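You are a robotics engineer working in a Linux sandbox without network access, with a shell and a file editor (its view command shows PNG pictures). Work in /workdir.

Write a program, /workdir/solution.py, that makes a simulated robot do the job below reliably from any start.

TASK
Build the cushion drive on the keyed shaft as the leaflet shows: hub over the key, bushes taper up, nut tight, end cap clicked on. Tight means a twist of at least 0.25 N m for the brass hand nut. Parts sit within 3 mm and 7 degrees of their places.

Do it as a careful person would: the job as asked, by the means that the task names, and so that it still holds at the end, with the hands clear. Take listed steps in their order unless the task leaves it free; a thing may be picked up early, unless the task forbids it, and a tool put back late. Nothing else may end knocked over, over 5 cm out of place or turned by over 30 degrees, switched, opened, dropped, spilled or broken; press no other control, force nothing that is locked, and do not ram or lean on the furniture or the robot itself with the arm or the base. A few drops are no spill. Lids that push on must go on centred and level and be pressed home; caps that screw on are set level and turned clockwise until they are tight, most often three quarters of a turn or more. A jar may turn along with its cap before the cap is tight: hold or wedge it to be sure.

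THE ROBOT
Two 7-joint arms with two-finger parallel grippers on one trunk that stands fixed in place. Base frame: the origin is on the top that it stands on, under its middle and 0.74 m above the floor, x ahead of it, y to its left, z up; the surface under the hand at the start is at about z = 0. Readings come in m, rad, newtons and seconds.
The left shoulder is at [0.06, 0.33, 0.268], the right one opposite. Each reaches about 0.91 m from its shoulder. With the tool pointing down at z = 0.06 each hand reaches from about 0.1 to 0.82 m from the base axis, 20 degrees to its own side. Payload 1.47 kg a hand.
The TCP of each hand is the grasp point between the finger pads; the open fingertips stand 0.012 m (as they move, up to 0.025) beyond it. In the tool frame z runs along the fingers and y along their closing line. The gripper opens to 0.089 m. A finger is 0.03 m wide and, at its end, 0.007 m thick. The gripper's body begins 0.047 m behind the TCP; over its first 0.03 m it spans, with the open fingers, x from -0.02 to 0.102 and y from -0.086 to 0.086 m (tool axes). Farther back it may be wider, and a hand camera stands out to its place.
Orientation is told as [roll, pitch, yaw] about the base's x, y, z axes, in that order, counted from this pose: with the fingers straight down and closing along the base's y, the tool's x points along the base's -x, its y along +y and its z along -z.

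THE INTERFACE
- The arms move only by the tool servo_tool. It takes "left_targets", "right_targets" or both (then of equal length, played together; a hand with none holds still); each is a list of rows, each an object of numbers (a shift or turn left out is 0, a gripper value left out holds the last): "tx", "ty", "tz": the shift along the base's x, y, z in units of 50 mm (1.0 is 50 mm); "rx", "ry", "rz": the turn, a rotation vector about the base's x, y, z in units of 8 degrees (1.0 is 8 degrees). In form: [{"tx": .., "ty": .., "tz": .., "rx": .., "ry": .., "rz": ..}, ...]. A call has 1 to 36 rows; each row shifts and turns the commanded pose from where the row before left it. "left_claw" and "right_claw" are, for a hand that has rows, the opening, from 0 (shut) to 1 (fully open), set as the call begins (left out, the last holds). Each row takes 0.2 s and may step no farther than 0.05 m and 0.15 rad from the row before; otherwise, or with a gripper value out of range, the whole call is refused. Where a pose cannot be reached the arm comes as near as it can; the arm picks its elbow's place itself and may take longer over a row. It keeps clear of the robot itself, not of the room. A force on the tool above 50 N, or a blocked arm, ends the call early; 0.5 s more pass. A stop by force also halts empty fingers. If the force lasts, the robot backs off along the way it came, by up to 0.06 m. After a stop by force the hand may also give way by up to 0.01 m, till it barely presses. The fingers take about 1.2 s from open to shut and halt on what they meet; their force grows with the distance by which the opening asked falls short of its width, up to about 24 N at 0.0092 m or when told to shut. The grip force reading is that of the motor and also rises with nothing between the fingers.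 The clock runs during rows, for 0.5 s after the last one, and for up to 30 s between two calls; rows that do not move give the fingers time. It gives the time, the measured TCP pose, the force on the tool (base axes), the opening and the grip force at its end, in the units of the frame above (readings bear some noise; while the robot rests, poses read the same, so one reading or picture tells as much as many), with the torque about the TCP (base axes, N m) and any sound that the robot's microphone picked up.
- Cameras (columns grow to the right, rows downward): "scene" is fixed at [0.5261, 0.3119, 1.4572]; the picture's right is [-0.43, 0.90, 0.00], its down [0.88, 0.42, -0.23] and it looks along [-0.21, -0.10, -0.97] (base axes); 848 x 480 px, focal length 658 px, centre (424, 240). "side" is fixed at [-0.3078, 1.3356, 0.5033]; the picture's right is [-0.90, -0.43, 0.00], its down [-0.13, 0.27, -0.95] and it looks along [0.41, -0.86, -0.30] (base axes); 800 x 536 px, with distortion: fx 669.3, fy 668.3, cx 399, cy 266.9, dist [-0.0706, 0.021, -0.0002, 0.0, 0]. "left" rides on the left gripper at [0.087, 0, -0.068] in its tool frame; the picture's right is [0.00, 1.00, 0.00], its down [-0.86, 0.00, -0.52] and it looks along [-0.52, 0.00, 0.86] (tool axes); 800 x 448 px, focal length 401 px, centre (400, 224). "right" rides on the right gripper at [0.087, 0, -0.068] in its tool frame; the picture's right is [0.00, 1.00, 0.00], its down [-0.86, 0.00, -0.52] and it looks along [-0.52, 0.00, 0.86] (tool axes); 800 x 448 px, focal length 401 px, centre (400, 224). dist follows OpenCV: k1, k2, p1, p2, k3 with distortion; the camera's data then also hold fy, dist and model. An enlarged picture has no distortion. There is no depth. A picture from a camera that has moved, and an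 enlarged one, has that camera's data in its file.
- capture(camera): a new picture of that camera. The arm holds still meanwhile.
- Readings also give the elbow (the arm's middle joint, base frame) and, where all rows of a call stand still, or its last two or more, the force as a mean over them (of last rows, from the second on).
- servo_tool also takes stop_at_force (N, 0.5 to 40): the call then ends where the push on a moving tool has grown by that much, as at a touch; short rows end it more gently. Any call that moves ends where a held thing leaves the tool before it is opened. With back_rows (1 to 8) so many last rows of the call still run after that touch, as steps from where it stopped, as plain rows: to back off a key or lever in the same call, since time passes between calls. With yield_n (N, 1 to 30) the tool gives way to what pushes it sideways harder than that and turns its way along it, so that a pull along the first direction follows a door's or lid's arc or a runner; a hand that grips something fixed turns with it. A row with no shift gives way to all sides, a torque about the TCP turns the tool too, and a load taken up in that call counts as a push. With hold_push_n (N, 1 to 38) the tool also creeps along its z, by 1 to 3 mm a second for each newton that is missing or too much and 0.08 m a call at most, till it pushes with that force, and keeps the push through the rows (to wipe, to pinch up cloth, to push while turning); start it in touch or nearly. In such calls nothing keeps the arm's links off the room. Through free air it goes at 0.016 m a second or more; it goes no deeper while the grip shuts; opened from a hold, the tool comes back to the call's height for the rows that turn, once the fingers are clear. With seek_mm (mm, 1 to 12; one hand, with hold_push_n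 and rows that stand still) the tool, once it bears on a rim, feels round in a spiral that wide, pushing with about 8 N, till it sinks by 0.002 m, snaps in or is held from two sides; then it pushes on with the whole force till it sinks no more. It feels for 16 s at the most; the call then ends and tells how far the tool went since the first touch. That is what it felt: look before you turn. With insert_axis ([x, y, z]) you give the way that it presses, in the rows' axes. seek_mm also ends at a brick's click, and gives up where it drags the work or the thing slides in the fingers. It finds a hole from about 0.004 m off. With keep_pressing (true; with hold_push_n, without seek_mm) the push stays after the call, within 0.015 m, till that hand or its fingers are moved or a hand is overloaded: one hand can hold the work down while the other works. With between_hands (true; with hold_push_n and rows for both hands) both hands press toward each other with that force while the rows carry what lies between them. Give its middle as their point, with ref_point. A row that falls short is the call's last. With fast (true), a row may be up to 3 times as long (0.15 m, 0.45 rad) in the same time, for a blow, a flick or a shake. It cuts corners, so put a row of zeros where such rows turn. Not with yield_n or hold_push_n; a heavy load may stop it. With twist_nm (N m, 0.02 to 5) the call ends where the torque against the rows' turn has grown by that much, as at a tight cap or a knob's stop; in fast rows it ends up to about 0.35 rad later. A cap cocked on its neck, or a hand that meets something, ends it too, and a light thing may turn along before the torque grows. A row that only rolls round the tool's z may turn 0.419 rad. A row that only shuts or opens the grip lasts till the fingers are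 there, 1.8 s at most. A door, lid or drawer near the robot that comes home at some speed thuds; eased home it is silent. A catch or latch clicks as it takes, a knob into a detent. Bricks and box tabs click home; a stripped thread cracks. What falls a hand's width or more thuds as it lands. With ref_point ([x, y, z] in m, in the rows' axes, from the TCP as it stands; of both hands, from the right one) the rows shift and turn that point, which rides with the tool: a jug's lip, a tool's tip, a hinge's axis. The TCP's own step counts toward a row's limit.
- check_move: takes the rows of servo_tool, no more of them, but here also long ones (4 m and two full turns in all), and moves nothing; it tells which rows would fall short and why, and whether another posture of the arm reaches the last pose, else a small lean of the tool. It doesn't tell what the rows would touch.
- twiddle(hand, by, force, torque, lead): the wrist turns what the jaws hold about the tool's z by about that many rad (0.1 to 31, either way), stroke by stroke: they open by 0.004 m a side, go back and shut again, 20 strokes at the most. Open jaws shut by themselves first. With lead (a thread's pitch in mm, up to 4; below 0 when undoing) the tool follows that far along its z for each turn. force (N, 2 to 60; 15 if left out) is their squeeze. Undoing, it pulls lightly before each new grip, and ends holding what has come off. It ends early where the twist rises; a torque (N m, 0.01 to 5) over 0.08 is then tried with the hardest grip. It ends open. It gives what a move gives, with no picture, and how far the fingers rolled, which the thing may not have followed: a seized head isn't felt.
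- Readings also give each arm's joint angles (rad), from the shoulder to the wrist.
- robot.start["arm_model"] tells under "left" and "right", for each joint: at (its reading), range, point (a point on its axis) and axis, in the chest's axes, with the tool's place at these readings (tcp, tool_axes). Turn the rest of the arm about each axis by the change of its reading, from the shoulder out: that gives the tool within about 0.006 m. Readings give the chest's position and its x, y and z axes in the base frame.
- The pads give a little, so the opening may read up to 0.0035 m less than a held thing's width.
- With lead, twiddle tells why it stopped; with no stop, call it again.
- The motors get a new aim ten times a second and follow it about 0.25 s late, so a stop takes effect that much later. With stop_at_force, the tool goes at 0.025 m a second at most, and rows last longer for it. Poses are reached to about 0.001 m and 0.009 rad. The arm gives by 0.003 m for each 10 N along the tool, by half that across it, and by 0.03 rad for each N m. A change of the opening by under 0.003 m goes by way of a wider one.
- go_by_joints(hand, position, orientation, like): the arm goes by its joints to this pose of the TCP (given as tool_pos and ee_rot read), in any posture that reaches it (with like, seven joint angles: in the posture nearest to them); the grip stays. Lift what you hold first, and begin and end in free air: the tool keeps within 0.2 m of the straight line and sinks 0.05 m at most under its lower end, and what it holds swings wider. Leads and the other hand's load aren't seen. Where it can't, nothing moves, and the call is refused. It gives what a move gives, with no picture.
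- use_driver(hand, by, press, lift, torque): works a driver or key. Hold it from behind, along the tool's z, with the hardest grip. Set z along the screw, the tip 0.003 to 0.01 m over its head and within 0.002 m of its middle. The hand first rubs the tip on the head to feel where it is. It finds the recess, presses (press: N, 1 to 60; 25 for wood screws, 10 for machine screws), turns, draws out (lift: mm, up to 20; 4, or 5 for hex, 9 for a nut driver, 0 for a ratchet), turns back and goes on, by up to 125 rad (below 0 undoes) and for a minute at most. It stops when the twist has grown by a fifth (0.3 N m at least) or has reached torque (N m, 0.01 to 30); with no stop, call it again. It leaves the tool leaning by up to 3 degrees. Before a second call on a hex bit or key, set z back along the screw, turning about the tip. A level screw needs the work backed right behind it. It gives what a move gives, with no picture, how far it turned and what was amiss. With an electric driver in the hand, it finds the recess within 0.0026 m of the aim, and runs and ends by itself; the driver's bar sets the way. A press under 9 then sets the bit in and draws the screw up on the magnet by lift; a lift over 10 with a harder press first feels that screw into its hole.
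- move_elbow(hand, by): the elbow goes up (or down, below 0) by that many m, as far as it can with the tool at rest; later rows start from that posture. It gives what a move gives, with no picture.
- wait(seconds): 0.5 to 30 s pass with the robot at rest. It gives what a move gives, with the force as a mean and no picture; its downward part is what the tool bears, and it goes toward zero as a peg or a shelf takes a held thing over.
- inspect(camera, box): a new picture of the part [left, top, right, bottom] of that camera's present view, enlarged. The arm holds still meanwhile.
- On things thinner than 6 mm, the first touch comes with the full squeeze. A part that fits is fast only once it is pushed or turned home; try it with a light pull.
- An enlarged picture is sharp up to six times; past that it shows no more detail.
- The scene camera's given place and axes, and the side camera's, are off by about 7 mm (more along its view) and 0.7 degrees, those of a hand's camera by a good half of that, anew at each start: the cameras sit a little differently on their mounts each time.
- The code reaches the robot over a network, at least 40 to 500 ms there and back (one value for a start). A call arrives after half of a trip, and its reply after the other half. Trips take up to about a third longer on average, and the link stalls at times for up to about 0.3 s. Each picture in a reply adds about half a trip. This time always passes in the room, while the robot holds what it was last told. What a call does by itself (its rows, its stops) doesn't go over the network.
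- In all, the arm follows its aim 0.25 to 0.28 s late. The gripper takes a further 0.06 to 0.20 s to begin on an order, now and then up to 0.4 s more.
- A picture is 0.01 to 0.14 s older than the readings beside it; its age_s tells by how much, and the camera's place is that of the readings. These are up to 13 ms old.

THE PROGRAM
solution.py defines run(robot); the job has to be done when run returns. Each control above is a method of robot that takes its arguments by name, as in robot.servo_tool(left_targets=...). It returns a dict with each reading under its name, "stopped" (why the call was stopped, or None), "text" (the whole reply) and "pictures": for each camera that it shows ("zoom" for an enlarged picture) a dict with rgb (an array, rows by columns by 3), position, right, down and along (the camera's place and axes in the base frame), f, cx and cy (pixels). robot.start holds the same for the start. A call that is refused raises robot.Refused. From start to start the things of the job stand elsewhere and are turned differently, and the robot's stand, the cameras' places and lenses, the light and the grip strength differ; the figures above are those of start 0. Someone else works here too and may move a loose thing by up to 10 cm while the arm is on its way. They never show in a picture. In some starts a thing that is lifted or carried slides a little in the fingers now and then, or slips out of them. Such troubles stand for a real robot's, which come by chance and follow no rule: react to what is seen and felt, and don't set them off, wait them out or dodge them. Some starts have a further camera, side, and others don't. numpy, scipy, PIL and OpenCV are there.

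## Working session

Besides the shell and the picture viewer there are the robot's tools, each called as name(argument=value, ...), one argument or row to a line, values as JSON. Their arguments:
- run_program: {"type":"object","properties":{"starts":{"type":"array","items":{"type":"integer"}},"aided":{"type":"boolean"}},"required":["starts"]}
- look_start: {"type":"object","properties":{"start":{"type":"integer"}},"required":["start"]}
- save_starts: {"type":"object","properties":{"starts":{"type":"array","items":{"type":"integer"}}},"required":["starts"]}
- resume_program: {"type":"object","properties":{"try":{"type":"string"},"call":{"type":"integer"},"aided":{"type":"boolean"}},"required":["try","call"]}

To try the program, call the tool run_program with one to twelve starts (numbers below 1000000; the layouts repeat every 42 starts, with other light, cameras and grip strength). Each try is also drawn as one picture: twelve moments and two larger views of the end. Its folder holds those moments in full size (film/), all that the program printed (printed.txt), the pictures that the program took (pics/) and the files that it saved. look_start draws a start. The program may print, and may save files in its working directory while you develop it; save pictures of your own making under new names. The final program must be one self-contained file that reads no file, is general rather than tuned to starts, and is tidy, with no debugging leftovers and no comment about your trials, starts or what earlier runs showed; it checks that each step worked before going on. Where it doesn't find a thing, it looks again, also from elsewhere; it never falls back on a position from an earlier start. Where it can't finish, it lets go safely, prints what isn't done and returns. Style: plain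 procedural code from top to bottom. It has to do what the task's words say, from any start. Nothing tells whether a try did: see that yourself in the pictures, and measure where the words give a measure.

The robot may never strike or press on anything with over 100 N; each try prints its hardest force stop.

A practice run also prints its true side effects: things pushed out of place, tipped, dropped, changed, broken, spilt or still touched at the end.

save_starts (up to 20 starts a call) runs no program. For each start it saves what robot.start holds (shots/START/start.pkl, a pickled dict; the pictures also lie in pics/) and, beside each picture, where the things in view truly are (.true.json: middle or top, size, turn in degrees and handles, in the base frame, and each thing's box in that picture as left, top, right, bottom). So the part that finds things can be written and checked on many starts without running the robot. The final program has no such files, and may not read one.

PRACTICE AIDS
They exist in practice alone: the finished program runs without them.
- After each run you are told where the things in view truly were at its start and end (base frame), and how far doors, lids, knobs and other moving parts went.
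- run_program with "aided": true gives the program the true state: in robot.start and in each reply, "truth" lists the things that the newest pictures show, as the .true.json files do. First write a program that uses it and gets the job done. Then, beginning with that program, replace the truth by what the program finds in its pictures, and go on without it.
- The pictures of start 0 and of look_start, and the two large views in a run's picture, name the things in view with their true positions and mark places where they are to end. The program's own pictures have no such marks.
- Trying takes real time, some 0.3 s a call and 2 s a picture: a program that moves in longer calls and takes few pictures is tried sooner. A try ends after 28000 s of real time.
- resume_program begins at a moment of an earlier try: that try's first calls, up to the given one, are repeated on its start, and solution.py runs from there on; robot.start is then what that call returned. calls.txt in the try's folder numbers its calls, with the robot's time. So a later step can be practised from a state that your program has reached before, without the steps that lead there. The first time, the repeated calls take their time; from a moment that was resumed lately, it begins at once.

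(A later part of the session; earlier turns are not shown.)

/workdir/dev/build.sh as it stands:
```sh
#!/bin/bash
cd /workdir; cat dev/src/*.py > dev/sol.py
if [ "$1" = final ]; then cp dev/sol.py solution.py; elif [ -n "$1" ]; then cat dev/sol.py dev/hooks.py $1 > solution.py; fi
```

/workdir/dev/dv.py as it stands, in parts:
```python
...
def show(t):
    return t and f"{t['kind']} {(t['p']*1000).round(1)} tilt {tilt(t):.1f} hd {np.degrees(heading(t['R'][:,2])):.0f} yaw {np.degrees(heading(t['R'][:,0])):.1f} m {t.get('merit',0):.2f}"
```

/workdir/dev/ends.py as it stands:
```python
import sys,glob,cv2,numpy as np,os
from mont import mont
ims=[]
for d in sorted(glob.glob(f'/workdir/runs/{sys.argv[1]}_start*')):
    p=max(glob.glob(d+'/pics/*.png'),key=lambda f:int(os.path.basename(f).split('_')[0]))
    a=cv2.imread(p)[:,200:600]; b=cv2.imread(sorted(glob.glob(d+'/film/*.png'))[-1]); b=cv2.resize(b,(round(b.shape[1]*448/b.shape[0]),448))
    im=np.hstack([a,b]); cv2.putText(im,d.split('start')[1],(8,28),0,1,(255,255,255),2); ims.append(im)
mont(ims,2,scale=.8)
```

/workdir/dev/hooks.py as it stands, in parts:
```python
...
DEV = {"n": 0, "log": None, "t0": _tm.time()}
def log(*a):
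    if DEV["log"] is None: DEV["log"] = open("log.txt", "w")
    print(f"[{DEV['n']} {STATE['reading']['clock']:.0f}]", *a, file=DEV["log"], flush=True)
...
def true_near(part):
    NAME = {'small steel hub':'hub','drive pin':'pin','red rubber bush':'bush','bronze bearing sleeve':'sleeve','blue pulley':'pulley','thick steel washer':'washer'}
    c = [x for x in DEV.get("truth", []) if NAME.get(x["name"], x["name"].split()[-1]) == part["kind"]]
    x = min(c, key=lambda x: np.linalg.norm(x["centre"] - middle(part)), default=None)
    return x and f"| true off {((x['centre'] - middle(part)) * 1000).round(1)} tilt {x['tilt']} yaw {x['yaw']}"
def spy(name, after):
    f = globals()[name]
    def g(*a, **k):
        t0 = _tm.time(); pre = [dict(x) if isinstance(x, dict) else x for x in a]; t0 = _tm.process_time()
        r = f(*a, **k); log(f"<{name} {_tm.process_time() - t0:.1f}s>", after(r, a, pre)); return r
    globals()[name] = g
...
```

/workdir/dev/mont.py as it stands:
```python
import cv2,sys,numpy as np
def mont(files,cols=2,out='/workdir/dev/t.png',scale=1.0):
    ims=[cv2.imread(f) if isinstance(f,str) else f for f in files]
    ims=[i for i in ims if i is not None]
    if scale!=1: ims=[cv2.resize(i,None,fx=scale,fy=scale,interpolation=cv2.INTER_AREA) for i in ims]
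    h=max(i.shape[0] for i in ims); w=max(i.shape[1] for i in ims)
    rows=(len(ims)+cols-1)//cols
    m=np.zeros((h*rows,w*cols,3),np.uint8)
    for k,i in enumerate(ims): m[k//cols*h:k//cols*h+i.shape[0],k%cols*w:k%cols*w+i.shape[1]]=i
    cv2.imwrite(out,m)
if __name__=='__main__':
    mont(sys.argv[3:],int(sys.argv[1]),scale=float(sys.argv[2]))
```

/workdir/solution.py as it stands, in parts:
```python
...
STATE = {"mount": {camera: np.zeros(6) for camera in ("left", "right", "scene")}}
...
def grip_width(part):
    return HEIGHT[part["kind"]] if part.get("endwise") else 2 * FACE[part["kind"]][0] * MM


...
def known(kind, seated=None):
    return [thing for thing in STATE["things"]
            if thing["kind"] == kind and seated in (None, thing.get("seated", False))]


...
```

View /workdir/dev/t.png

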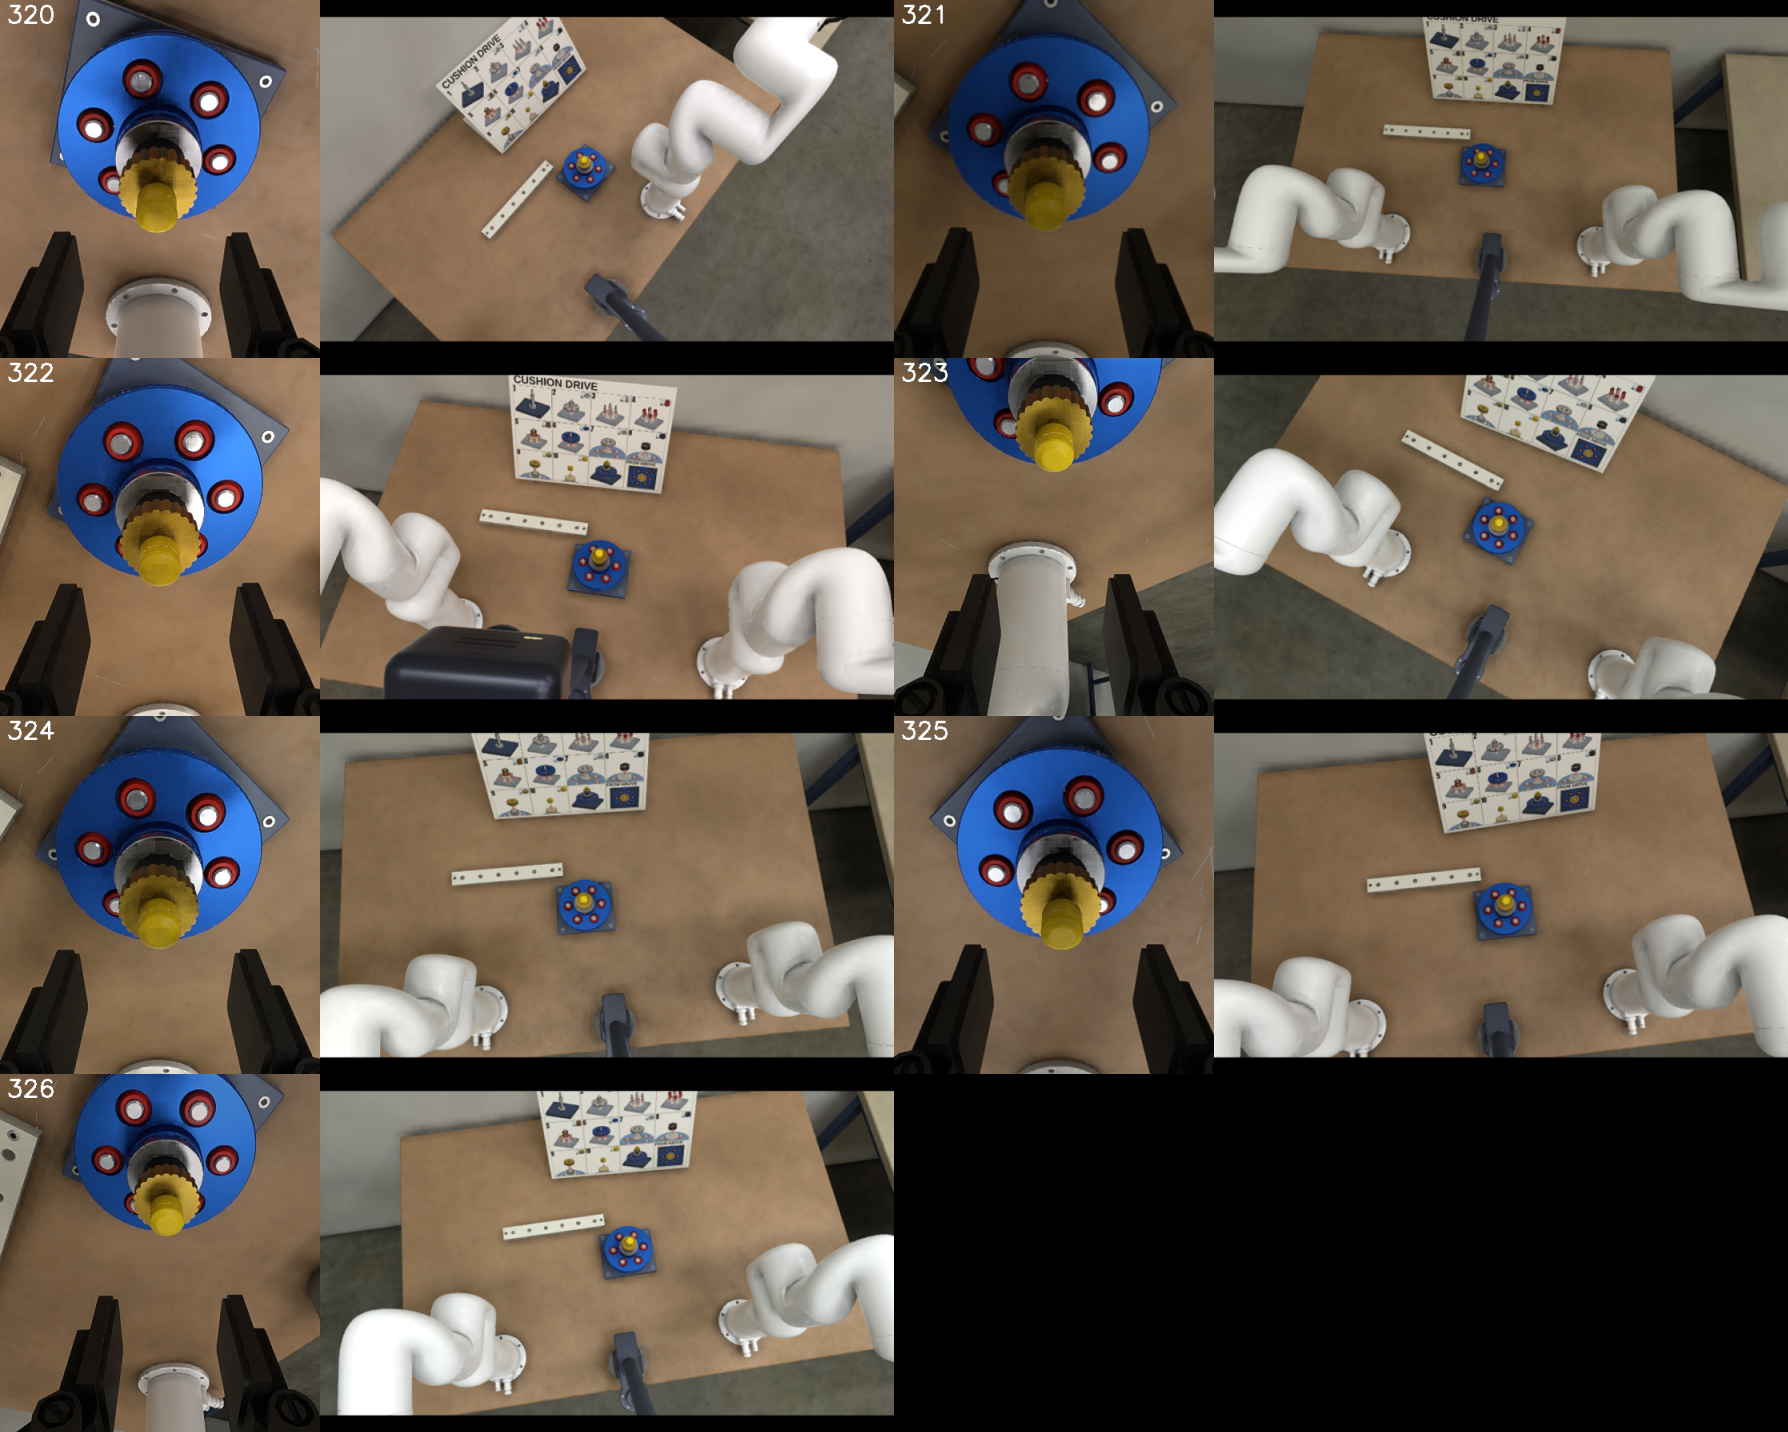

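```bash
cd /workdir/dev; cat > p_late.py <<'EOF'
RNG = np.random.default_rng()
DROPS = {"sleeve": 1, "pulley": 1, "washer": 1, "spacer": 1, "nut": 1, "cap": 1}
_carry, _move2, _fit_all = carry, move, fit_all
def carry(hand, part, goal):
    if DROPS.get(part["kind"]) and np.linalg.norm((goal[0] - known("shaft")[0]["p"])[:2]) < 0.07:
        DEV["drop"] = part
    r = _carry(hand, part, goal); DEV.pop("drop", None); return r
def move(hand, poses, *a, **k):
    part = DEV.pop("drop", None)
    if part is None: return _move2(hand, poses, *a, **k)
    DROPS[part["kind"]] -= 1
    away = np.array([np.linalg.norm((p[0] - known("shaft")[0]["p"])[:2]) for p in poses])
    n = int(np.argmin(abs(away - RNG.uniform(0.01, 0.15 if part["kind"] == "pulley" else 0.11)))) + 1
    _move2(hand, poses[:n], *a, **k)
    log("NOTE inject", show(part), "away", away[n - 1].round(3))
    _move2(hand, poses[n:n + 1] or [STATE["aim"][hand]], speed=0.15, width=grip_width(part) + 0.012)
    _move2(hand, [STATE["aim"][hand]], width=0)
    return False
spy("find_again", lambda r, a, pre: ["NOTE " + str(true_near(t)) for t in known(a[0], False)][-1:])
_find_again = find_again
def find_again(kind, near):
    if kind in DROPS and _tm.process_time() - DEV["kind_t"] > 330: raise RuntimeError("test budget")
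    _find_again(kind, near)
def fit_all(kind):
    DEV["kind_t"] = _tm.process_time()
    try: _fit_all(kind)
    except RuntimeError as e:
        print("FAILED", kind, e); log("NOTE FAILED", kind, e)
        if kind not in ("sleeve", "pulley"): raise
EOF
./build.sh /workdir/dev/p_late.py
```

```text
(no output)
```

run_program(
  starts=[3,4,6,7,8,13],
  aided=true,
)

```text
start 3: the program ran to its end; ended at 1695 s after 924 calls; force stops 0; side effects: drive nut on the floor; picture: runs/041_start3/film.png
truly, at the start (base frame, m): small steel hub middle [0.195, 0.318, 0.023], turned 166.0 degrees; drive pin middle [0.274, 0.508, 0.018], turned 48.0 degrees; red rubber bush middle [0.415, 0.132, 0.011], turned 82.0 degrees; drive pin middle [0.491, 0.393, 0.018], turned -15.0 degrees; red rubber bush middle [0.145, -0.107, 0.011], turned 119.0 degrees; drive pin middle [0.295, 0.457, 0.018], turned 156.0 degrees; red rubber bush middle [0.509, 0.048, 0.011], turned 80.0 degrees; drive pin middle [0.207, 0.59, 0.018], turned -121.0 degrees; red rubber bush middle [0.167, 0.214, 0.011], turned -34.0 degrees; drive pin middle [0.33, 0.552, 0.018], turned 64.0 degrees; red rubber bush middle [0.402, 0.191, 0.011], turned -127.0 degrees; drive pin middle [0.347, 0.241, 0.018], turned 141.0 degrees; red rubber bush middle [0.167, 0.145, 0.011], turned -138.0 degrees; bronze bearing sleeve middle [0.306, 0.334, 0.019], turned 175.0 degrees; blue pulley middle [0.256, -0.071, 0.016], turned 2.0 degrees; thick steel washer middle [0.284, -0.223, 0.004], turned 41.0 degrees
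truly, at the end (base frame, m): small steel hub middle [0.3, 0.15, 0.051], turned -92.0 degrees; drive pin middle [0.298, 0.108, 0.046], turned -35.0 degrees; red rubber bush middle [0.337, 0.169, 0.051], turned 81.0 degrees; drive pin middle [0.264, 0.172, 0.046], turned -69.0 degrees; red rubber bush middle [0.298, 0.108, 0.051], turned 124.0 degrees; drive pin middle [0.337, 0.169, 0.046], turned 99.0 degrees; red rubber bush middle [0.264, 0.172, 0.051], turned 69.0 degrees; drive pin middle [0.335, 0.128, 0.046], turned 146.0 degrees; red rubber bush middle [0.336, 0.127, 0.051], turned -1.0 degrees; drive pin middle [0.301, 0.192, 0.046], turned 7.0 degrees; red rubber bush middle [0.301, 0.192, 0.051], turned 4.0 degrees; drive pin middle [0.263, 0.13, 0.046], turned 115.0 degrees; red rubber bush middle [0.263, 0.13, 0.051], turned -155.0 degrees; bronze bearing sleeve middle [0.3, 0.15, 0.055], turned 100.0 degrees; blue pulley middle [0.3, 0.149, 0.057], turned 29.0 degrees; thick steel washer middle [0.3, 0.15, 0.079], turned 111.0 degrees
FAILED nut a nut could not be found
Not done: nut, cap; a nut could not be found.
snapped False 1695 s, real 3365

start 4: the program ran to its end; ended at 1635 s after 797 calls; force stops 0; side effects: none; picture: runs/041_start4/film.png
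truly, at the start (base frame, m): small steel hub middle [0.158, -0.046, 0.023], turned -141.0 degrees; drive pin middle [0.363, 0.047, 0.018], turned 83.0 degrees; red rubber bush middle [0.401, -0.372, 0.011], turned 155.0 degrees; drive pin middle [0.219, -0.257, 0.018], turned 26.0 degrees; red rubber bush middle [0.344, -0.103, 0.011], turned 6.0 degrees; drive pin middle [0.169, 0.119, 0.018], turned 83.0 degrees; red rubber bush middle [0.462, -0.539, 0.011], turned -153.0 degrees; drive pin middle [0.284, 0.123, 0.018], turned 175.0 degrees; red rubber bush middle [0.478, -0.418, 0.011], turned -40.0 degrees; drive pin middle [0.347, 0.0, 0.018], turned -54.0 degrees; red rubber bush middle [0.468, -0.207, 0.011], turned 36.0 degrees; drive pin middle [0.372, -0.483, 0.018], turned 71.0 degrees; red rubber bush middle [0.466, -0.33, 0.011], turned 77.0 degrees; bronze bearing sleeve middle [0.472, -0.037, 0.019], turned -158.0 degrees; blue pulley middle [0.268, -0.393, 0.016], turned 2.0 degrees; thick steel washer middle [0.054, -0.491, 0.004], turned -44.0 degrees
truly, at the end (base frame, m): small steel hub middle [0.3, -0.25, 0.051], turned -91.0 degrees; drive pin middle [0.264, -0.228, 0.046], turned 55.0 degrees; red rubber bush middle [0.337, -0.229, 0.051], turned -177.0 degrees; drive pin middle [0.337, -0.229, 0.046], turned 15.0 degrees; red rubber bush middle [0.336, -0.271, 0.051], turned -19.0 degrees; drive pin middle [0.299, -0.292, 0.046], turned 11.0 degrees; red rubber bush middle [0.264, -0.271, 0.051], turned -65.0 degrees; drive pin middle [0.264, -0.27, 0.046], turned 114.0 degrees; red rubber bush middle [0.264, -0.229, 0.051], turned 1.0 degrees; drive pin middle [0.301, -0.208, 0.046], turned -59.0 degrees; red rubber bush middle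 [0.299, -0.292, 0.051], turned 29.0 degrees; drive pin middle [0.336, -0.271, 0.046], turned 108.0 degrees; red rubber bush middle [0.301, -0.208, 0.051], turned 110.0 degrees; bronze bearing sleeve middle [0.3, -0.25, 0.055], turned 120.0 degrees; blue pulley middle [0.3, -0.25, 0.057], turned 90.0 degrees; thick steel washer middle [0.3, -0.25, 0.079], turned 157.0 degrees
The nut is tight: 0.40 N m.
The drive is built.
snapped True 1635 s, real 3194

start 6: the program ran to its end; ended at 1457 s after 682 calls; force stops 0; side effects: drive spacer on the floor; picture: runs/041_start6/film.png
truly, at the start (base frame, m): small steel hub middle [0.331, 0.182, 0.023], turned 45.0 degrees; drive pin middle [0.463, 0.233, 0.018], turned -41.0 degrees; red rubber bush middle [0.407, -0.25, 0.011], turned 179.0 degrees; drive pin middle [0.503, 0.152, 0.018], turned 93.0 degrees; red rubber bush middle [0.229, -0.33, 0.011], turned 1.0 degrees; drive pin middle [0.486, 0.075, 0.018], turned -162.0 degrees; red rubber bush middle [0.177, 0.022, 0.011], turned -143.0 degrees; drive pin middle [0.161, 0.244, 0.018], turned -158.0 degrees; red rubber bush middle [0.107, 0.015, 0.011], turned 167.0 degrees; drive pin middle [0.217, 0.323, 0.018], turned -3.0 degrees; red rubber bush middle [0.558, -0.186, 0.011], turned -19.0 degrees; drive pin middle [0.22, 0.067, 0.018], turned -39.0 degrees; red rubber bush middle [0.438, 0.039, 0.011], turned 160.0 degrees; bronze bearing sleeve middle [0.522, 0.354, 0.019], turned -44.0 degrees; blue pulley middle [0.182, -0.228, 0.016], turned 0.0 degrees; thick steel washer middle [0.34, -0.277, 0.004], turned 1.0 degrees
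truly, at the end (base frame, m): drive pin middle [0.301, -0.042, 0.046], turned -77.0 degrees; red rubber bush middle [0.264, 0.021, 0.051], turned -141.0 degrees; drive pin middle [0.3, 0.042, 0.046], turned 68.0 degrees; red rubber bush middle [0.3, 0.042, 0.051], turned 91.0 degrees; drive pin middle [0.337, -0.02, 0.046], turned -175.0 degrees; red rubber bush middle [0.301, -0.041, 0.051], turned -157.0 degrees; drive pin middle [0.336, 0.022, 0.046], turned -136.0 degrees; red rubber bush middle [0.337, 0.022, 0.051], turned 144.0 degrees; drive pin middle [0.264, -0.021, 0.046], turned -111.0 degrees; red rubber bush middle [0.264, -0.021, 0.051], turned 21.0 degrees; drive pin middle [0.264, 0.021, 0.046], turned -42.0 degrees; red rubber bush middle [0.337, -0.02, 0.051], turned 154.0 degrees; bronze bearing sleeve middle [0.3, 0.001, 0.055], turned -169.0 degrees; blue pulley middle [0.3, 0.001, 0.057], turned 30.0 degrees; thick steel washer middle [0.3, 0.0, 0.079], turned 18.0 degrees; black spacer middle [0.298, -1.885, -0.724], turned -91.0 degrees
FAILED spacer test budget
Not done: spacer, nut, cap; test budget.
snapped False 1457 s, real 2967

start 7: the program ran to its end; ended at 2093 s after 972 calls; force stops 0; side effects: none; picture: runs/041_start7/film.png
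truly, at the start (base frame, m): small steel hub middle [0.168, 0.044, 0.023], turned 55.0 degrees; drive pin middle [0.49, 0.324, 0.018], turned -56.0 degrees; red rubber bush middle [0.409, -0.041, 0.011], turned 148.0 degrees; drive pin middle [0.499, 0.096, 0.018], turned 38.0 degrees; red rubber bush middle [0.369, 0.176, 0.011], turned -17.0 degrees; drive pin middle [0.345, 0.221, 0.018], turned 161.0 degrees; red rubber bush middle [0.318, -0.384, 0.011], turned -94.0 degrees; drive pin middle [0.268, 0.2, 0.018], turned 78.0 degrees; red rubber bush middle [0.314, 0.08, 0.011], turned -103.0 degrees; drive pin middle [0.47, 0.185, 0.018], turned -45.0 degrees; red rubber bush middle [0.192, -0.225, 0.011], turned 147.0 degrees; drive pin middle [0.307, 0.288, 0.018], turned -96.0 degrees; red rubber bush middle [0.382, -0.368, 0.011], turned -12.0 degrees; bronze bearing sleeve middle [0.318, 0.443, 0.019], turned -48.0 degrees; blue pulley middle [0.314, -0.242, 0.016], turned -61.0 degrees; thick steel washer middle [0.044, -0.143, 0.004], turned -68.0 degrees
truly, at the end (base frame, m): small steel hub middle [0.3, -0.05, 0.051], turned -92.0 degrees; drive pin middle [0.299, -0.092, 0.046], turned -108.0 degrees; red rubber bush middle [0.264, -0.07, 0.051], turned 156.0 degrees; drive pin middle [0.336, -0.072, 0.046], turned 8.0 degrees; red rubber bush middle [0.302, -0.008, 0.051], turned -71.0 degrees; drive pin middle [0.263, -0.07, 0.046], turned 122.0 degrees; red rubber bush middle [0.299, -0.092, 0.051], turned -33.0 degrees; drive pin middle [0.265, -0.028, 0.046], turned -36.0 degrees; red rubber bush middle [0.336, -0.072, 0.051], turned -116.0 degrees; drive pin middle [0.337, -0.03, 0.046], turned -76.0 degrees; red rubber bush middle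 [0.338, -0.03, 0.051], turned 138.0 degrees; drive pin middle [0.302, -0.008, 0.046], turned -146.0 degrees; red rubber bush middle [0.265, -0.028, 0.051], turned 54.0 degrees; bronze bearing sleeve middle [0.31, 0.118, 0.019], turned 147.0 degrees; blue pulley middle [0.301, -0.049, 0.052], turned -31.0 degrees; thick steel washer middle [0.3, -0.05, 0.078], turned -102.0 degrees
FAILED sleeve a sleeve could not be fitted
The nut is tight: 0.31 N m.
The drive is built.
snapped True 2093 s, real 3671

start 8: the program ran to its end; ended at 1467 s after 652 calls; force stops 0; side effects: none; picture: runs/041_start8/film.png
truly, at the start (base frame, m): small steel hub middle [0.131, 0.483, 0.023], turned 127.0 degrees; drive pin middle [0.295, 0.629, 0.018], turned -51.0 degrees; red rubber bush middle [0.48, 0.15, 0.011], turned -87.0 degrees; drive pin middle [0.399, 0.723, 0.018], turned 70.0 degrees; red rubber bush middle [0.467, 0.275, 0.011], turned -34.0 degrees; drive pin middle [0.447, 0.495, 0.018], turned -52.0 degrees; red rubber bush middle [0.373, 0.386, 0.011], turned 113.0 degrees; drive pin middle [0.476, 0.558, 0.018], turned 107.0 degrees; red rubber bush middle [0.49, 0.21, 0.011], turned 168.0 degrees; drive pin middle [0.495, 0.415, 0.018], turned -164.0 degrees; red rubber bush middle [0.276, 0.398, 0.011], turned 116.0 degrees; drive pin middle [0.209, 0.341, 0.018], turned -173.0 degrees; red rubber bush middle [0.42, 0.117, 0.011], turned -79.0 degrees; bronze bearing sleeve middle [0.361, 0.629, 0.019], turned 126.0 degrees; blue pulley middle [0.281, 0.077, 0.016], turned -19.0 degrees; thick steel washer middle [0.545, -0.083, 0.004], turned 157.0 degrees
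truly, at the end (base frame, m): small steel hub middle [0.3, 0.25, 0.051], turned -88.0 degrees; drive pin middle [0.337, 0.231, 0.046], turned -141.0 degrees; red rubber bush middle [0.263, 0.27, 0.051], turned -96.0 degrees; drive pin middle [0.263, 0.27, 0.046], turned 96.0 degrees; red rubber bush middle [0.335, 0.272, 0.051], turned -44.0 degrees; drive pin middle [0.301, 0.209, 0.046], turned -100.0 degrees; red rubber bush middle [0.301, 0.208, 0.051], turned 59.0 degrees; drive pin middle [0.264, 0.228, 0.046], turned 47.0 degrees; red rubber bush middle [0.264, 0.228, 0.051], turned 152.0 degrees; drive pin middle [0.298, 0.292, 0.046], turned 169.0 degrees; red rubber bush middle [0.337, 0.23, 0.051], turned 78.0 degrees; drive pin middle [0.335, 0.273, 0.046], turned 170.0 degrees; red rubber bush middle [0.299, 0.292, 0.051], turned -63.0 degrees; bronze bearing sleeve middle [0.3, 0.25, 0.055], turned 126.0 degrees; blue pulley middle [0.3, 0.25, 0.057], turned 31.0 degrees; thick steel washer middle [0.301, 0.249, 0.095], turned -176.0 degrees
FAILED washer test budget
Not done: washer, spacer, nut, cap; test budget.
snapped False 1467 s, real 2825

start 13: the program ran to its end; ended at 2378 s after 1120 calls; force stops 0; side effects: none; picture: runs/041_start13/film.png
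truly, at the start (base frame, m): small steel hub middle [0.048, 0.169, 0.023], turned -35.0 degrees; drive pin middle [0.421, 0.403, 0.018], turned 39.0 degrees; red rubber bush middle [0.393, -0.073, 0.011], turned 14.0 degrees; drive pin middle [0.227, 0.325, 0.018], turned -93.0 degrees; red rubber bush middle [0.383, 0.042, 0.011], turned -9.0 degrees; drive pin middle [0.094, 0.489, 0.018], turned 59.0 degrees; red rubber bush middle [0.499, -0.194, 0.011], turned -160.0 degrees; drive pin middle [0.174, 0.21, 0.018], turned -23.0 degrees; red rubber bush middle [0.314, 0.219, 0.011], turned 92.0 degrees; drive pin middle [0.369, 0.101, 0.018], turned -74.0 degrees; red rubber bush middle [0.451, 0.079, 0.011], turned 5.0 degrees; drive pin middle [0.436, -0.126, 0.018], turned 130.0 degrees; red rubber bush middle [0.432, -0.202, 0.011], turned 93.0 degrees; bronze bearing sleeve middle [0.301, 0.411, 0.019], turned 54.0 degrees; blue pulley middle [0.262, -0.108, 0.016], turned 80.0 degrees; thick steel washer middle [0.118, -0.223, 0.004], turned 136.0 degrees
truly, at the end (base frame, m): small steel hub middle [0.25, 0.1, 0.051], turned -90.0 degrees; drive pin middle [0.249, 0.058, 0.046], turned -28.0 degrees; red rubber bush middle [0.286, 0.079, 0.051], turned 38.0 degrees; drive pin middle [0.286, 0.079, 0.046], turned -123.0 degrees; red rubber bush middle [0.286, 0.121, 0.051], turned 2.0 degrees; drive pin middle [0.213, 0.08, 0.046], turned -91.0 degrees; red rubber bush middle [0.213, 0.08, 0.051], turned -103.0 degrees; drive pin middle [0.286, 0.121, 0.046], turned -7.0 degrees; red rubber bush middle [0.213, 0.122, 0.051], turned 87.0 degrees; drive pin middle [0.25, 0.142, 0.046], turned -79.0 degrees; red rubber bush middle [0.25, 0.142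, 0.051], turned -7.0 degrees; drive pin middle [0.213, 0.122, 0.046], turned 176.0 degrees; red rubber bush middle [0.249, 0.059, 0.051], turned 130.0 degrees; bronze bearing sleeve middle [-0.024, 0.393, 0.023], turned 46.0 degrees; blue pulley middle [0.249, 0.101, 0.052], turned 150.0 degrees; thick steel washer middle [0.25, 0.1, 0.079], turned -22.0 degrees
FAILED sleeve test budget
The nut is tight: 0.47 N m.
The drive is built.
snapped True 2378 s, real 4151
```

```bash
cd /workdir/dev; cp final_040.py ../solution.py; for s in 3 4 6 7 8 13; do echo == $s; awk '/NOTE inject/{p=1} p' ../runs/041_start$s/log.txt | grep "<find_again\|NOTE inject\|draw_out\|FAILED" | sed 's/  */ /g; s/\[ /[/g' | awk '/NOTE \|/{sub(/.*NOTE/,""); printf "%s", $0; next} /NOTE None/{next} {printf "\n%s", $0}' | cut -c1-170 | uniq | head -24; echo; done
```

```text
== 3

[396 650] NOTE inject sleeve [305.2 161.7 150.4] tilt 0.2 hd -132 yaw -43.0 m 0.75 away 0.012
[410 667] <find_again 23.1s> ['sleeve [300.3 149.7 71.8] tilt 12.7 hd 84 yaw -0.3 m 0.37'] | true off [1.3 1.1 -1.2] tilt 17 yaw 126.0']
[456 768] NOTE inject pulley [296. 26.7 107.1] tilt 0.5 hd -167 yaw 43.3 m 0.71 away 0.125
[470 789] <find_again 5.1s> ['pulley [297.1 18.4 0. ] tilt 0.0 hd 56 yaw 44.4 m 0.61'] | true off [-1.1 -0.4 8.5] tilt 8 yaw 14.0']
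[490 822] <find_again 25.3s> ['pulley [297.2 18.5 0. ] tilt 0.0 hd 31 yaw 44.2 m 0.61'] | true off [-1.2 -0.5 8.5] tilt 8 yaw 14.0']
[510 874] <find_again 26.5s> ['pulley [296.4 18.3 0. ] tilt 0.0 hd 120 yaw 45.0 m 0.61'] | true off [-0.4 -0.3 8.5] tilt 8 yaw 14.0']
[548 979] NOTE inject washer [303.2 112.6 147.8] tilt 0.5 hd -69 yaw 30.8 m 0.72 away 0.037
[562 997] <find_again 11.6s> ['washer [309.8 63. 10.9] tilt 23.9 hd -90 yaw -90.1 m 0.75'] | true off [-0.8 0.7 -0.6] tilt 25 yaw 79.0']
[598 1062] NOTE inject spacer [366.3 96.3 83.7] tilt 0.3 hd -115 yaw 1.4 m 0.56 away 0.086
[612 1083] <find_again 35.0s> ['spacer [389.7 115.3 15.9] tilt 90.0 hd 75 yaw 74.9 m 0.56']
[670 1221] NOTE inject nut [325.1 112.1 136.8] tilt 0.1 hd 161 yaw 44.7 m 0.65 away 0.044
[737 1346] <find_again 42.3s> []
[799 1459] <find_again 36.9s> []
[861 1574] <find_again 35.6s> []
[923 1689] <find_again 36.0s> []
[923 1689] NOTE FAILED nut a nut could not be found

== 4

[403 727] NOTE inject sleeve [336.7 -174.4 82. ] tilt 0.6 hd 84 yaw -11.8 m 0.62 away 0.085
[417 745] <find_again 4.1s> ['sleeve [368.7 -59.7 26.3] tilt 98.0 hd 173 yaw -6.7 m 0.67'] | true off [-0.2 0.5 0.3] tilt 99 yaw 80.0']
[460 837] NOTE inject pulley [296.7 -340.2 149.7] tilt 0.6 hd 98 yaw 43.3 m 0.74 away 0.091
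[474 857] <find_again 53.1s> ['pulley [290.4 -328.4 32. ] tilt 29.8 hd -89 yaw -70.1 m 0.73'] | true off [-0.6 0.6 0.7] tilt 30 yaw 16.0']
[522 974] <find_again 1.8s> ['washer [56.4 -493.2 0. ] tilt 0.0 hd -81 yaw 0.0 m 0.82'] | true off [-0.4 0.2 -0. ] tilt 0 yaw -43.0']
[535 1004] NOTE inject washer [298. -261.3 141.8] tilt 0.2 hd 111 yaw 117.3 m 0.72 away 0.017
[549 1027] <find_again 2.7s> ['washer [200.6 -545. 0. ] tilt 0.0 hd 57 yaw 0.0 m 0.75'] | true off [-0.6 1. -0. ] tilt 180 yaw 84.0']
[581 1091] NOTE inject spacer [327.5 -300.4 111.2] tilt 0.8 hd -57 yaw 48.7 m 0.58 away 0.057
[595 1109] <find_again 49.1s> ['spacer [326.9 -300. 57.3] tilt 0.5 hd 79 yaw -0.0 m 0.59']
[627 1191] NOTE inject nut [341.5 -357. 74.5] tilt 0.9 hd -78 yaw 40.7 m 0.67 away 0.115
[642 1212] <find_again 2.8s> ['nut [325.3 -414.3 -0. ] tilt 0.0 hd -99 yaw 0.0 m 0.74']
[751 1569] NOTE inject cap [309.8 -162.3 82.3] tilt 0.2 hd 32 yaw -17.5 m 0.69 away 0.088
[765 1588] <find_again 2.8s> ['cap [305.2 -156.7 0. ] tilt 0.0 hd -78 yaw 0.0 m 0.76']

== 6

[414 762] NOTE inject sleeve [355.8 67.4 80.5] tilt 0.2 hd 151 yaw -35.9 m 0.48 away 0.087
[428 786] <find_again 27.5s> ['sleeve [44.2 155.7 26.3] tilt 98.0 hd 31 yaw -148.6 m 0.46'] | true off [0.8 -0.4 0.3] tilt 99 yaw 116.0']
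[493 953] NOTE inject pulley [260.9 -89.3 143.8] tilt 0.2 hd -94 yaw 53.7 m 0.66 away 0.089
[507 974] <find_again 52.8s> ['pulley [268.7 -80.5 34.5] tilt 32.8 hd -119 yaw -129.5 m 0.64'] | true off [-0.5 0.3 0.6] tilt 32 yaw 18.0']
[544 1068] NOTE inject washer [303.9 -74.3 112.7] tilt 0.5 hd -6 yaw 37.1 m 0.62 away 0.076
[558 1091] <find_again 2.0s> ['washer [311.3 -158.8 0. ] tilt 0.0 hd 87 yaw -0.0 m 0.83'] | true off [0.7 0.8 -0. ] tilt 180 yaw -11.0']
[604 1159] <find_again 12.4s> ['spacer [330.1 -378.8 -0. ] tilt 0.0 hd -127 yaw -0.0 m 0.65']
[617 1194] NOTE inject spacer [307.9 -37. 142.2] tilt 0.3 hd 29 yaw 61.5 m 0.53 away 0.038
[631 1216] <find_again 36.9s> ['spacer [364. 25.3 35. ] tilt 90.8 hd -153 yaw 30.3 m 0.41']
[641 1265] <find_again 57.7s> ['spacer [392.8 313.1 34.2] tilt 90.4 hd 165 yaw -75.7 m 0.47']
[665 1364] <find_again 71.5s> ['spacer [350.1 -9.8 34.5] tilt 92.0 hd 3 yaw -178.7 m 0.34']
[675 1412] <find_again 40.4s> ['spacer [370.9 47.6 26. ] tilt 86.0 hd -179 yaw -179.1 m 0.43']
[679 1448] NOTE FAILED spacer test budget

== 7

[409 742] NOTE inject sleeve [308. 45.3 80.7] tilt 0.3 hd -46 yaw -66.1 m 0.51 away 0.095
[423 765] <find_again 3.0s> ['sleeve [278.2 116.5 37.8] tilt 180.0 hd 115 yaw 180.0 m 0.78'] | true off [0.8 -0.5 0.1] tilt 180 yaw 151.0']
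[432 784] <find_again 2.1s> ['sleeve [278.4 116.3 37.8] tilt 180.0 hd 80 yaw 180.0 m 0.82'] | true off [0.6 -0.3 0.1] tilt 180 yaw 151.0']
[438 798] <draw_out 0.9s> NOTE sleeve [278.4 116.3 37.8] tilt 180.0 hd 80 yaw 180.0 m 0.82
[449 817] <find_again 2.4s> ['sleeve [278. 116.5 37.8] tilt 180.0 hd 81 yaw -180.0 m 0.82'] | true off [1. -0.5 0.1] tilt 180 yaw 151.0']
[456 834] <draw_out 1.2s> NOTE sleeve [278. 116.5 37.8] tilt 180.0 hd 81 yaw -180.0 m 0.82
[467 853] <find_again 2.4s> ['sleeve [310.7 116.2 37.8] tilt 180.0 hd 51 yaw -180.0 m 0.81'] | true off [0.3 -0.2 0.1] tilt 180 yaw 146.0']
[476 871] <find_again 2.4s> ['sleeve [310.7 116.2 37.8] tilt 180.0 hd 56 yaw 180.0 m 0.81'] | true off [0.3 -0.2 0.1] tilt 180 yaw 146.0']
[482 885] <draw_out 1.1s> NOTE sleeve [310.7 116.2 37.8] tilt 180.0 hd 56 yaw 180.0 m 0.81
[493 902] <find_again 2.6s> ['sleeve [310.7 116.3 37.8] tilt 180.0 hd 66 yaw 180.0 m 0.82'] | true off [0.3 -0.3 0.1] tilt 180 yaw 146.0']
[499 917] <draw_out 1.2s> NOTE sleeve [310.7 116.3 37.8] tilt 180.0 hd 66 yaw 180.0 m 0.82
[510 934] <find_again 15.0s> ['sleeve [310.3 116.9 37.8] tilt 180.0 hd 81 yaw 180.0 m 0.81'] | true off [0.7 0.1 0.1] tilt 180 yaw 147.0']
[518 963] <draw_out 1.0s> NOTE sleeve [310.3 116.9 37.8] tilt 180.0 hd 81 yaw 180.0 m 0.81
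[538 1011] <find_again 43.7s> ['sleeve [309.7 117.7 37.8] tilt 180.0 hd -170 yaw 180.0 m 0.81'] | true off [0.3 0.3 0.1] tilt 180 yaw 147.0']
[544 1051] <draw_out 1.1s> NOTE sleeve [309.7 117.7 37.8] tilt 180.0 hd -170 yaw 180.0 m 0.81
[607 1191] <find_again 54.3s> ['sleeve [309.9 117.8 37.8] tilt 180.0 hd 46 yaw 180.0 m 0.81'] | true off [0.1 0.2 0.1] tilt 180 yaw 147.0']
[614 1214] <draw_out 1.3s> NOTE sleeve [309.9 117.8 37.8] tilt 180.0 hd 46 yaw 180.0 m 0.81
[677 1351] <find_again 50.7s> ['sleeve [309.8 117.7 37.8] tilt 180.0 hd 89 yaw 180.0 m 0.81'] | true off [0.2 0.3 0.1] tilt 180 yaw 147.0']
[677 1351] NOTE FAILED sleeve a sleeve could not be fitted
[697 1402] NOTE inject pulley [323.1 -194.4 72.7] tilt 0.2 hd 29 yaw 44.3 m 0.70 away 0.146
[712 1423] <find_again 4.8s> ['pulley [324.5 -197.4 -0. ] tilt 0.0 hd -76 yaw 45.3 m 0.78'] | true off [0.5 0.4 -0.5] tilt 0 yaw -45.0']
[748 1503] NOTE inject washer [236.6 -52.8 147. ] tilt 0.1 hd -172 yaw -56.6 m 0.60 away 0.068
[762 1523] <find_again 2.6s> ['washer [170.4 -57.2 0. ] tilt 0.0 hd 13 yaw 0.0 m 0.79'] | true off [0.6 0.2 -0. ] tilt 180 yaw -79.0']

== 8

[397 759] NOTE inject sleeve [324.3 323.6 86.5] tilt 0.9 hd 120 yaw -45.0 m 0.65 away 0.077
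[411 780] <find_again 3.3s> ['sleeve [275.7 522.2 26.3] tilt 98.0 hd -134 yaw 46.3 m 0.64'] | true off [-0.8 0.3 -0.7] tilt 99 yaw 126.0']
[476 948] NOTE inject pulley [293.5 111.5 83.9] tilt 0.4 hd -52 yaw 16.6 m 0.69 away 0.14
[490 972] <find_again 4.2s> ['pulley [294.8 94.9 -0. ] tilt 0.0 hd -111 yaw 16.5 m 0.79'] | true off [-0.8 -0.9 -0.5] tilt 0 yaw -13.0']
[523 1040] NOTE inject washer [341.6 216.2 151.6] tilt 0.2 hd -32 yaw 15.8 m 0.70 away 0.055
[537 1061] <find_again 2.4s> ['washer [386.3 196.6 0. ] tilt 0.0 hd 76 yaw 0.0 m 0.54'] | true off [-1.3 -0.6 9. ] tilt 20 yaw 164.0']
[572 1154] <find_again 91.5s> ['washer [263. 182.4 28.3] tilt 53.2 hd -118 yaw -103.8 m 0.35'] | true off [39.5 70.4 64.3] tilt 21 yaw 171.0']
[587 1208] <find_again 24.7s> ['washer [349.7 226.2 36.2] tilt 95.9 hd -26 yaw 152.2 m 0.43'] | true off [-52.3 25.5 59.2] tilt 21 yaw 171.0']
[605 1301] <find_again 105.9s> ['washer [276.6 316.7 39.3] tilt 91.4 hd 89 yaw -90.6 m 0.35'] | true off [24.3 -70.7 55.8] tilt 21 yaw 171.0']
[620 1356] <find_again 40.2s> ['washer [340.4 187.7 16. ] tilt 0.0 hd 108 yaw 0.0 m 0.34'] | true off [-39.4 62.3 75. ] tilt 21 yaw 171.0']
[635 1410] <find_again 37.1s> ['washer [300.5 251. 91.1] tilt 19.4 hd 3 yaw -0.1 m 0.43'] | true off [-0.8 -1.1 0.1] tilt 21 yaw 171.0']
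[649 1462] NOTE FAILED washer test budget

== 13

[375 673] NOTE inject sleeve [262.3 140.8 151.7] tilt 0.4 hd -77 yaw -49.7 m 0.55 away 0.042
[419 792] <find_again 58.6s> ['sleeve [-38.7 405.4 26.3] tilt 98.0 hd -36 yaw 144.5 m 0.62'] | true off [-1.6 -1.5 -0.7] tilt 99 yaw 56.0']
[449 868] <find_again 30.7s> ['sleeve [-39.3 404.2 26.3] tilt 98.0 hd -35 yaw 144.8 m 0.65'] | true off [-1. -0.4 -0.7] tilt 99 yaw 56.0']
[449 868] <draw_out 0.8s> NOTE sleeve [-39.3 404.2 26.3] tilt 98.0 hd -35 yaw 144.8 m 0.65
[479 944] <find_again 28.1s> ['sleeve [-39.1 404.9 26.3] tilt 98.0 hd -34 yaw 145.8 m 0.64'] | true off [-1.4 -1.3 -0.7] tilt 99 yaw 56.0']
[479 944] <draw_out 0.8s> NOTE sleeve [-39.1 404.9 26.3] tilt 98.0 hd -34 yaw 145.8 m 0.64
[509 1020] <find_again 30.5s> ['sleeve [-39.1 405. 26.3] tilt 98.0 hd -35 yaw 145.3 m 0.60'] | true off [-1.3 -1.4 -0.7] tilt 99 yaw 56.0']
[509 1020] <draw_out 0.9s> NOTE sleeve [-39.1 405. 26.3] tilt 98.0 hd -35 yaw 145.3 m 0.60
[561 1131] <find_again 34.7s> ['sleeve [-39.2 404.3 26.3] tilt 98.0 hd -35 yaw 144.6 m 0.65'] | true off [-1.1 -0.5 -0.7] tilt 99 yaw 56.0']
[561 1131] <draw_out 0.7s> NOTE sleeve [-39.2 404.3 26.3] tilt 98.0 hd -35 yaw 144.6 m 0.65
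[614 1244] <find_again 31.1s> ['sleeve [-39.6 404.8 26.3] tilt 98.0 hd -34 yaw 145.9 m 0.64'] | true off [-0.9 -1.3 -0.7] tilt 99 yaw 56.0']
[614 1244] <draw_out 0.7s> NOTE sleeve [-39.6 404.8 26.3] tilt 98.0 hd -34 yaw 145.9 m 0.64
[667 1355] <find_again 32.0s> ['sleeve [-39.1 405.2 26.3] tilt 98.0 hd -35 yaw 145.0 m 0.61'] | true off [-1.3 -1.5 -0.7] tilt 99 yaw 56.0']
[667 1355] <draw_out 0.9s> NOTE sleeve [-39.1 405.2 26.3] tilt 98.0 hd -35 yaw 145.0 m 0.61
[720 1474] <find_again 37.7s> ['sleeve [-26.3 388.3 0. ] tilt 0.0 hd -19 yaw 0.0 m 0.36'] | true off [1.3 4.7 4.1] tilt 99 yaw 56.0']
[731 1502] NOTE FAILED sleeve test budget
[751 1548] NOTE inject pulley [269.6 -20.5 86.9] tilt 0.2 hd -109 yaw 55.3 m 0.74 away 0.121
[766 1574] <find_again 5.6s> ['pulley [268.7 -23.9 0. ] tilt 0.0 hd -68 yaw -1.4 m 0.63'] | true off [1.3 -0.1 8.5] tilt 8 yaw 87.0']
[827 1689] NOTE inject washer [242.8 81.2 144.5] tilt 0.9 hd -131 yaw -72.9 m 0.62 away 0.018
[842 1716] <find_again 1.8s> ['washer [173.7 -125.9 0. ] tilt 0.0 hd 53 yaw -0.0 m 0.76'] | true off [0.3 0.9 -0. ] tilt 180 yaw -49.0']
[880 1784] <find_again 1.5s> ['spacer [117.3 -89.4 -0. ] tilt 0.0 hd -136 yaw 0.0 m 0.70']
[890 1806] NOTE inject spacer [238.8 78. 142.7] tilt 0.2 hd 136 yaw -15.4 m 0.50 away 0.025
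[905 1833] <find_again 2.1s> ['spacer [167.8 -95. -0. ] tilt 0.0 hd -147 yaw 0.0 m 0.68']
```

```bash
cd /workdir; cmp solution.py dev/final_040.py && echo same; wc -l solution.py; ls dev/src; wc -l dev/src/*; ls runs | tail -20; nproc
```

```text
same
1962 solution.py
10_shapes.py
20_vision.py
30_find.py
40_arm.py
50_plan.py
60_job.py
70_handle.py
  220 dev/src/10_shapes.py
  146 dev/src/20_vision.py
  395 dev/src/30_find.py
  335 dev/src/40_arm.py
  244 dev/src/50_plan.py
  173 dev/src/60_job.py
  449 dev/src/70_handle.py
 1962 total
039_start1
039_start12
039_start22
039_start27
039_start30
039_start38
039_start5
040_start320
040_start321
040_start322
040_start323
040_start324
040_start325
040_start326
041_start13
041_start3
041_start4
041_start6
041_start7
041_start8
2
```

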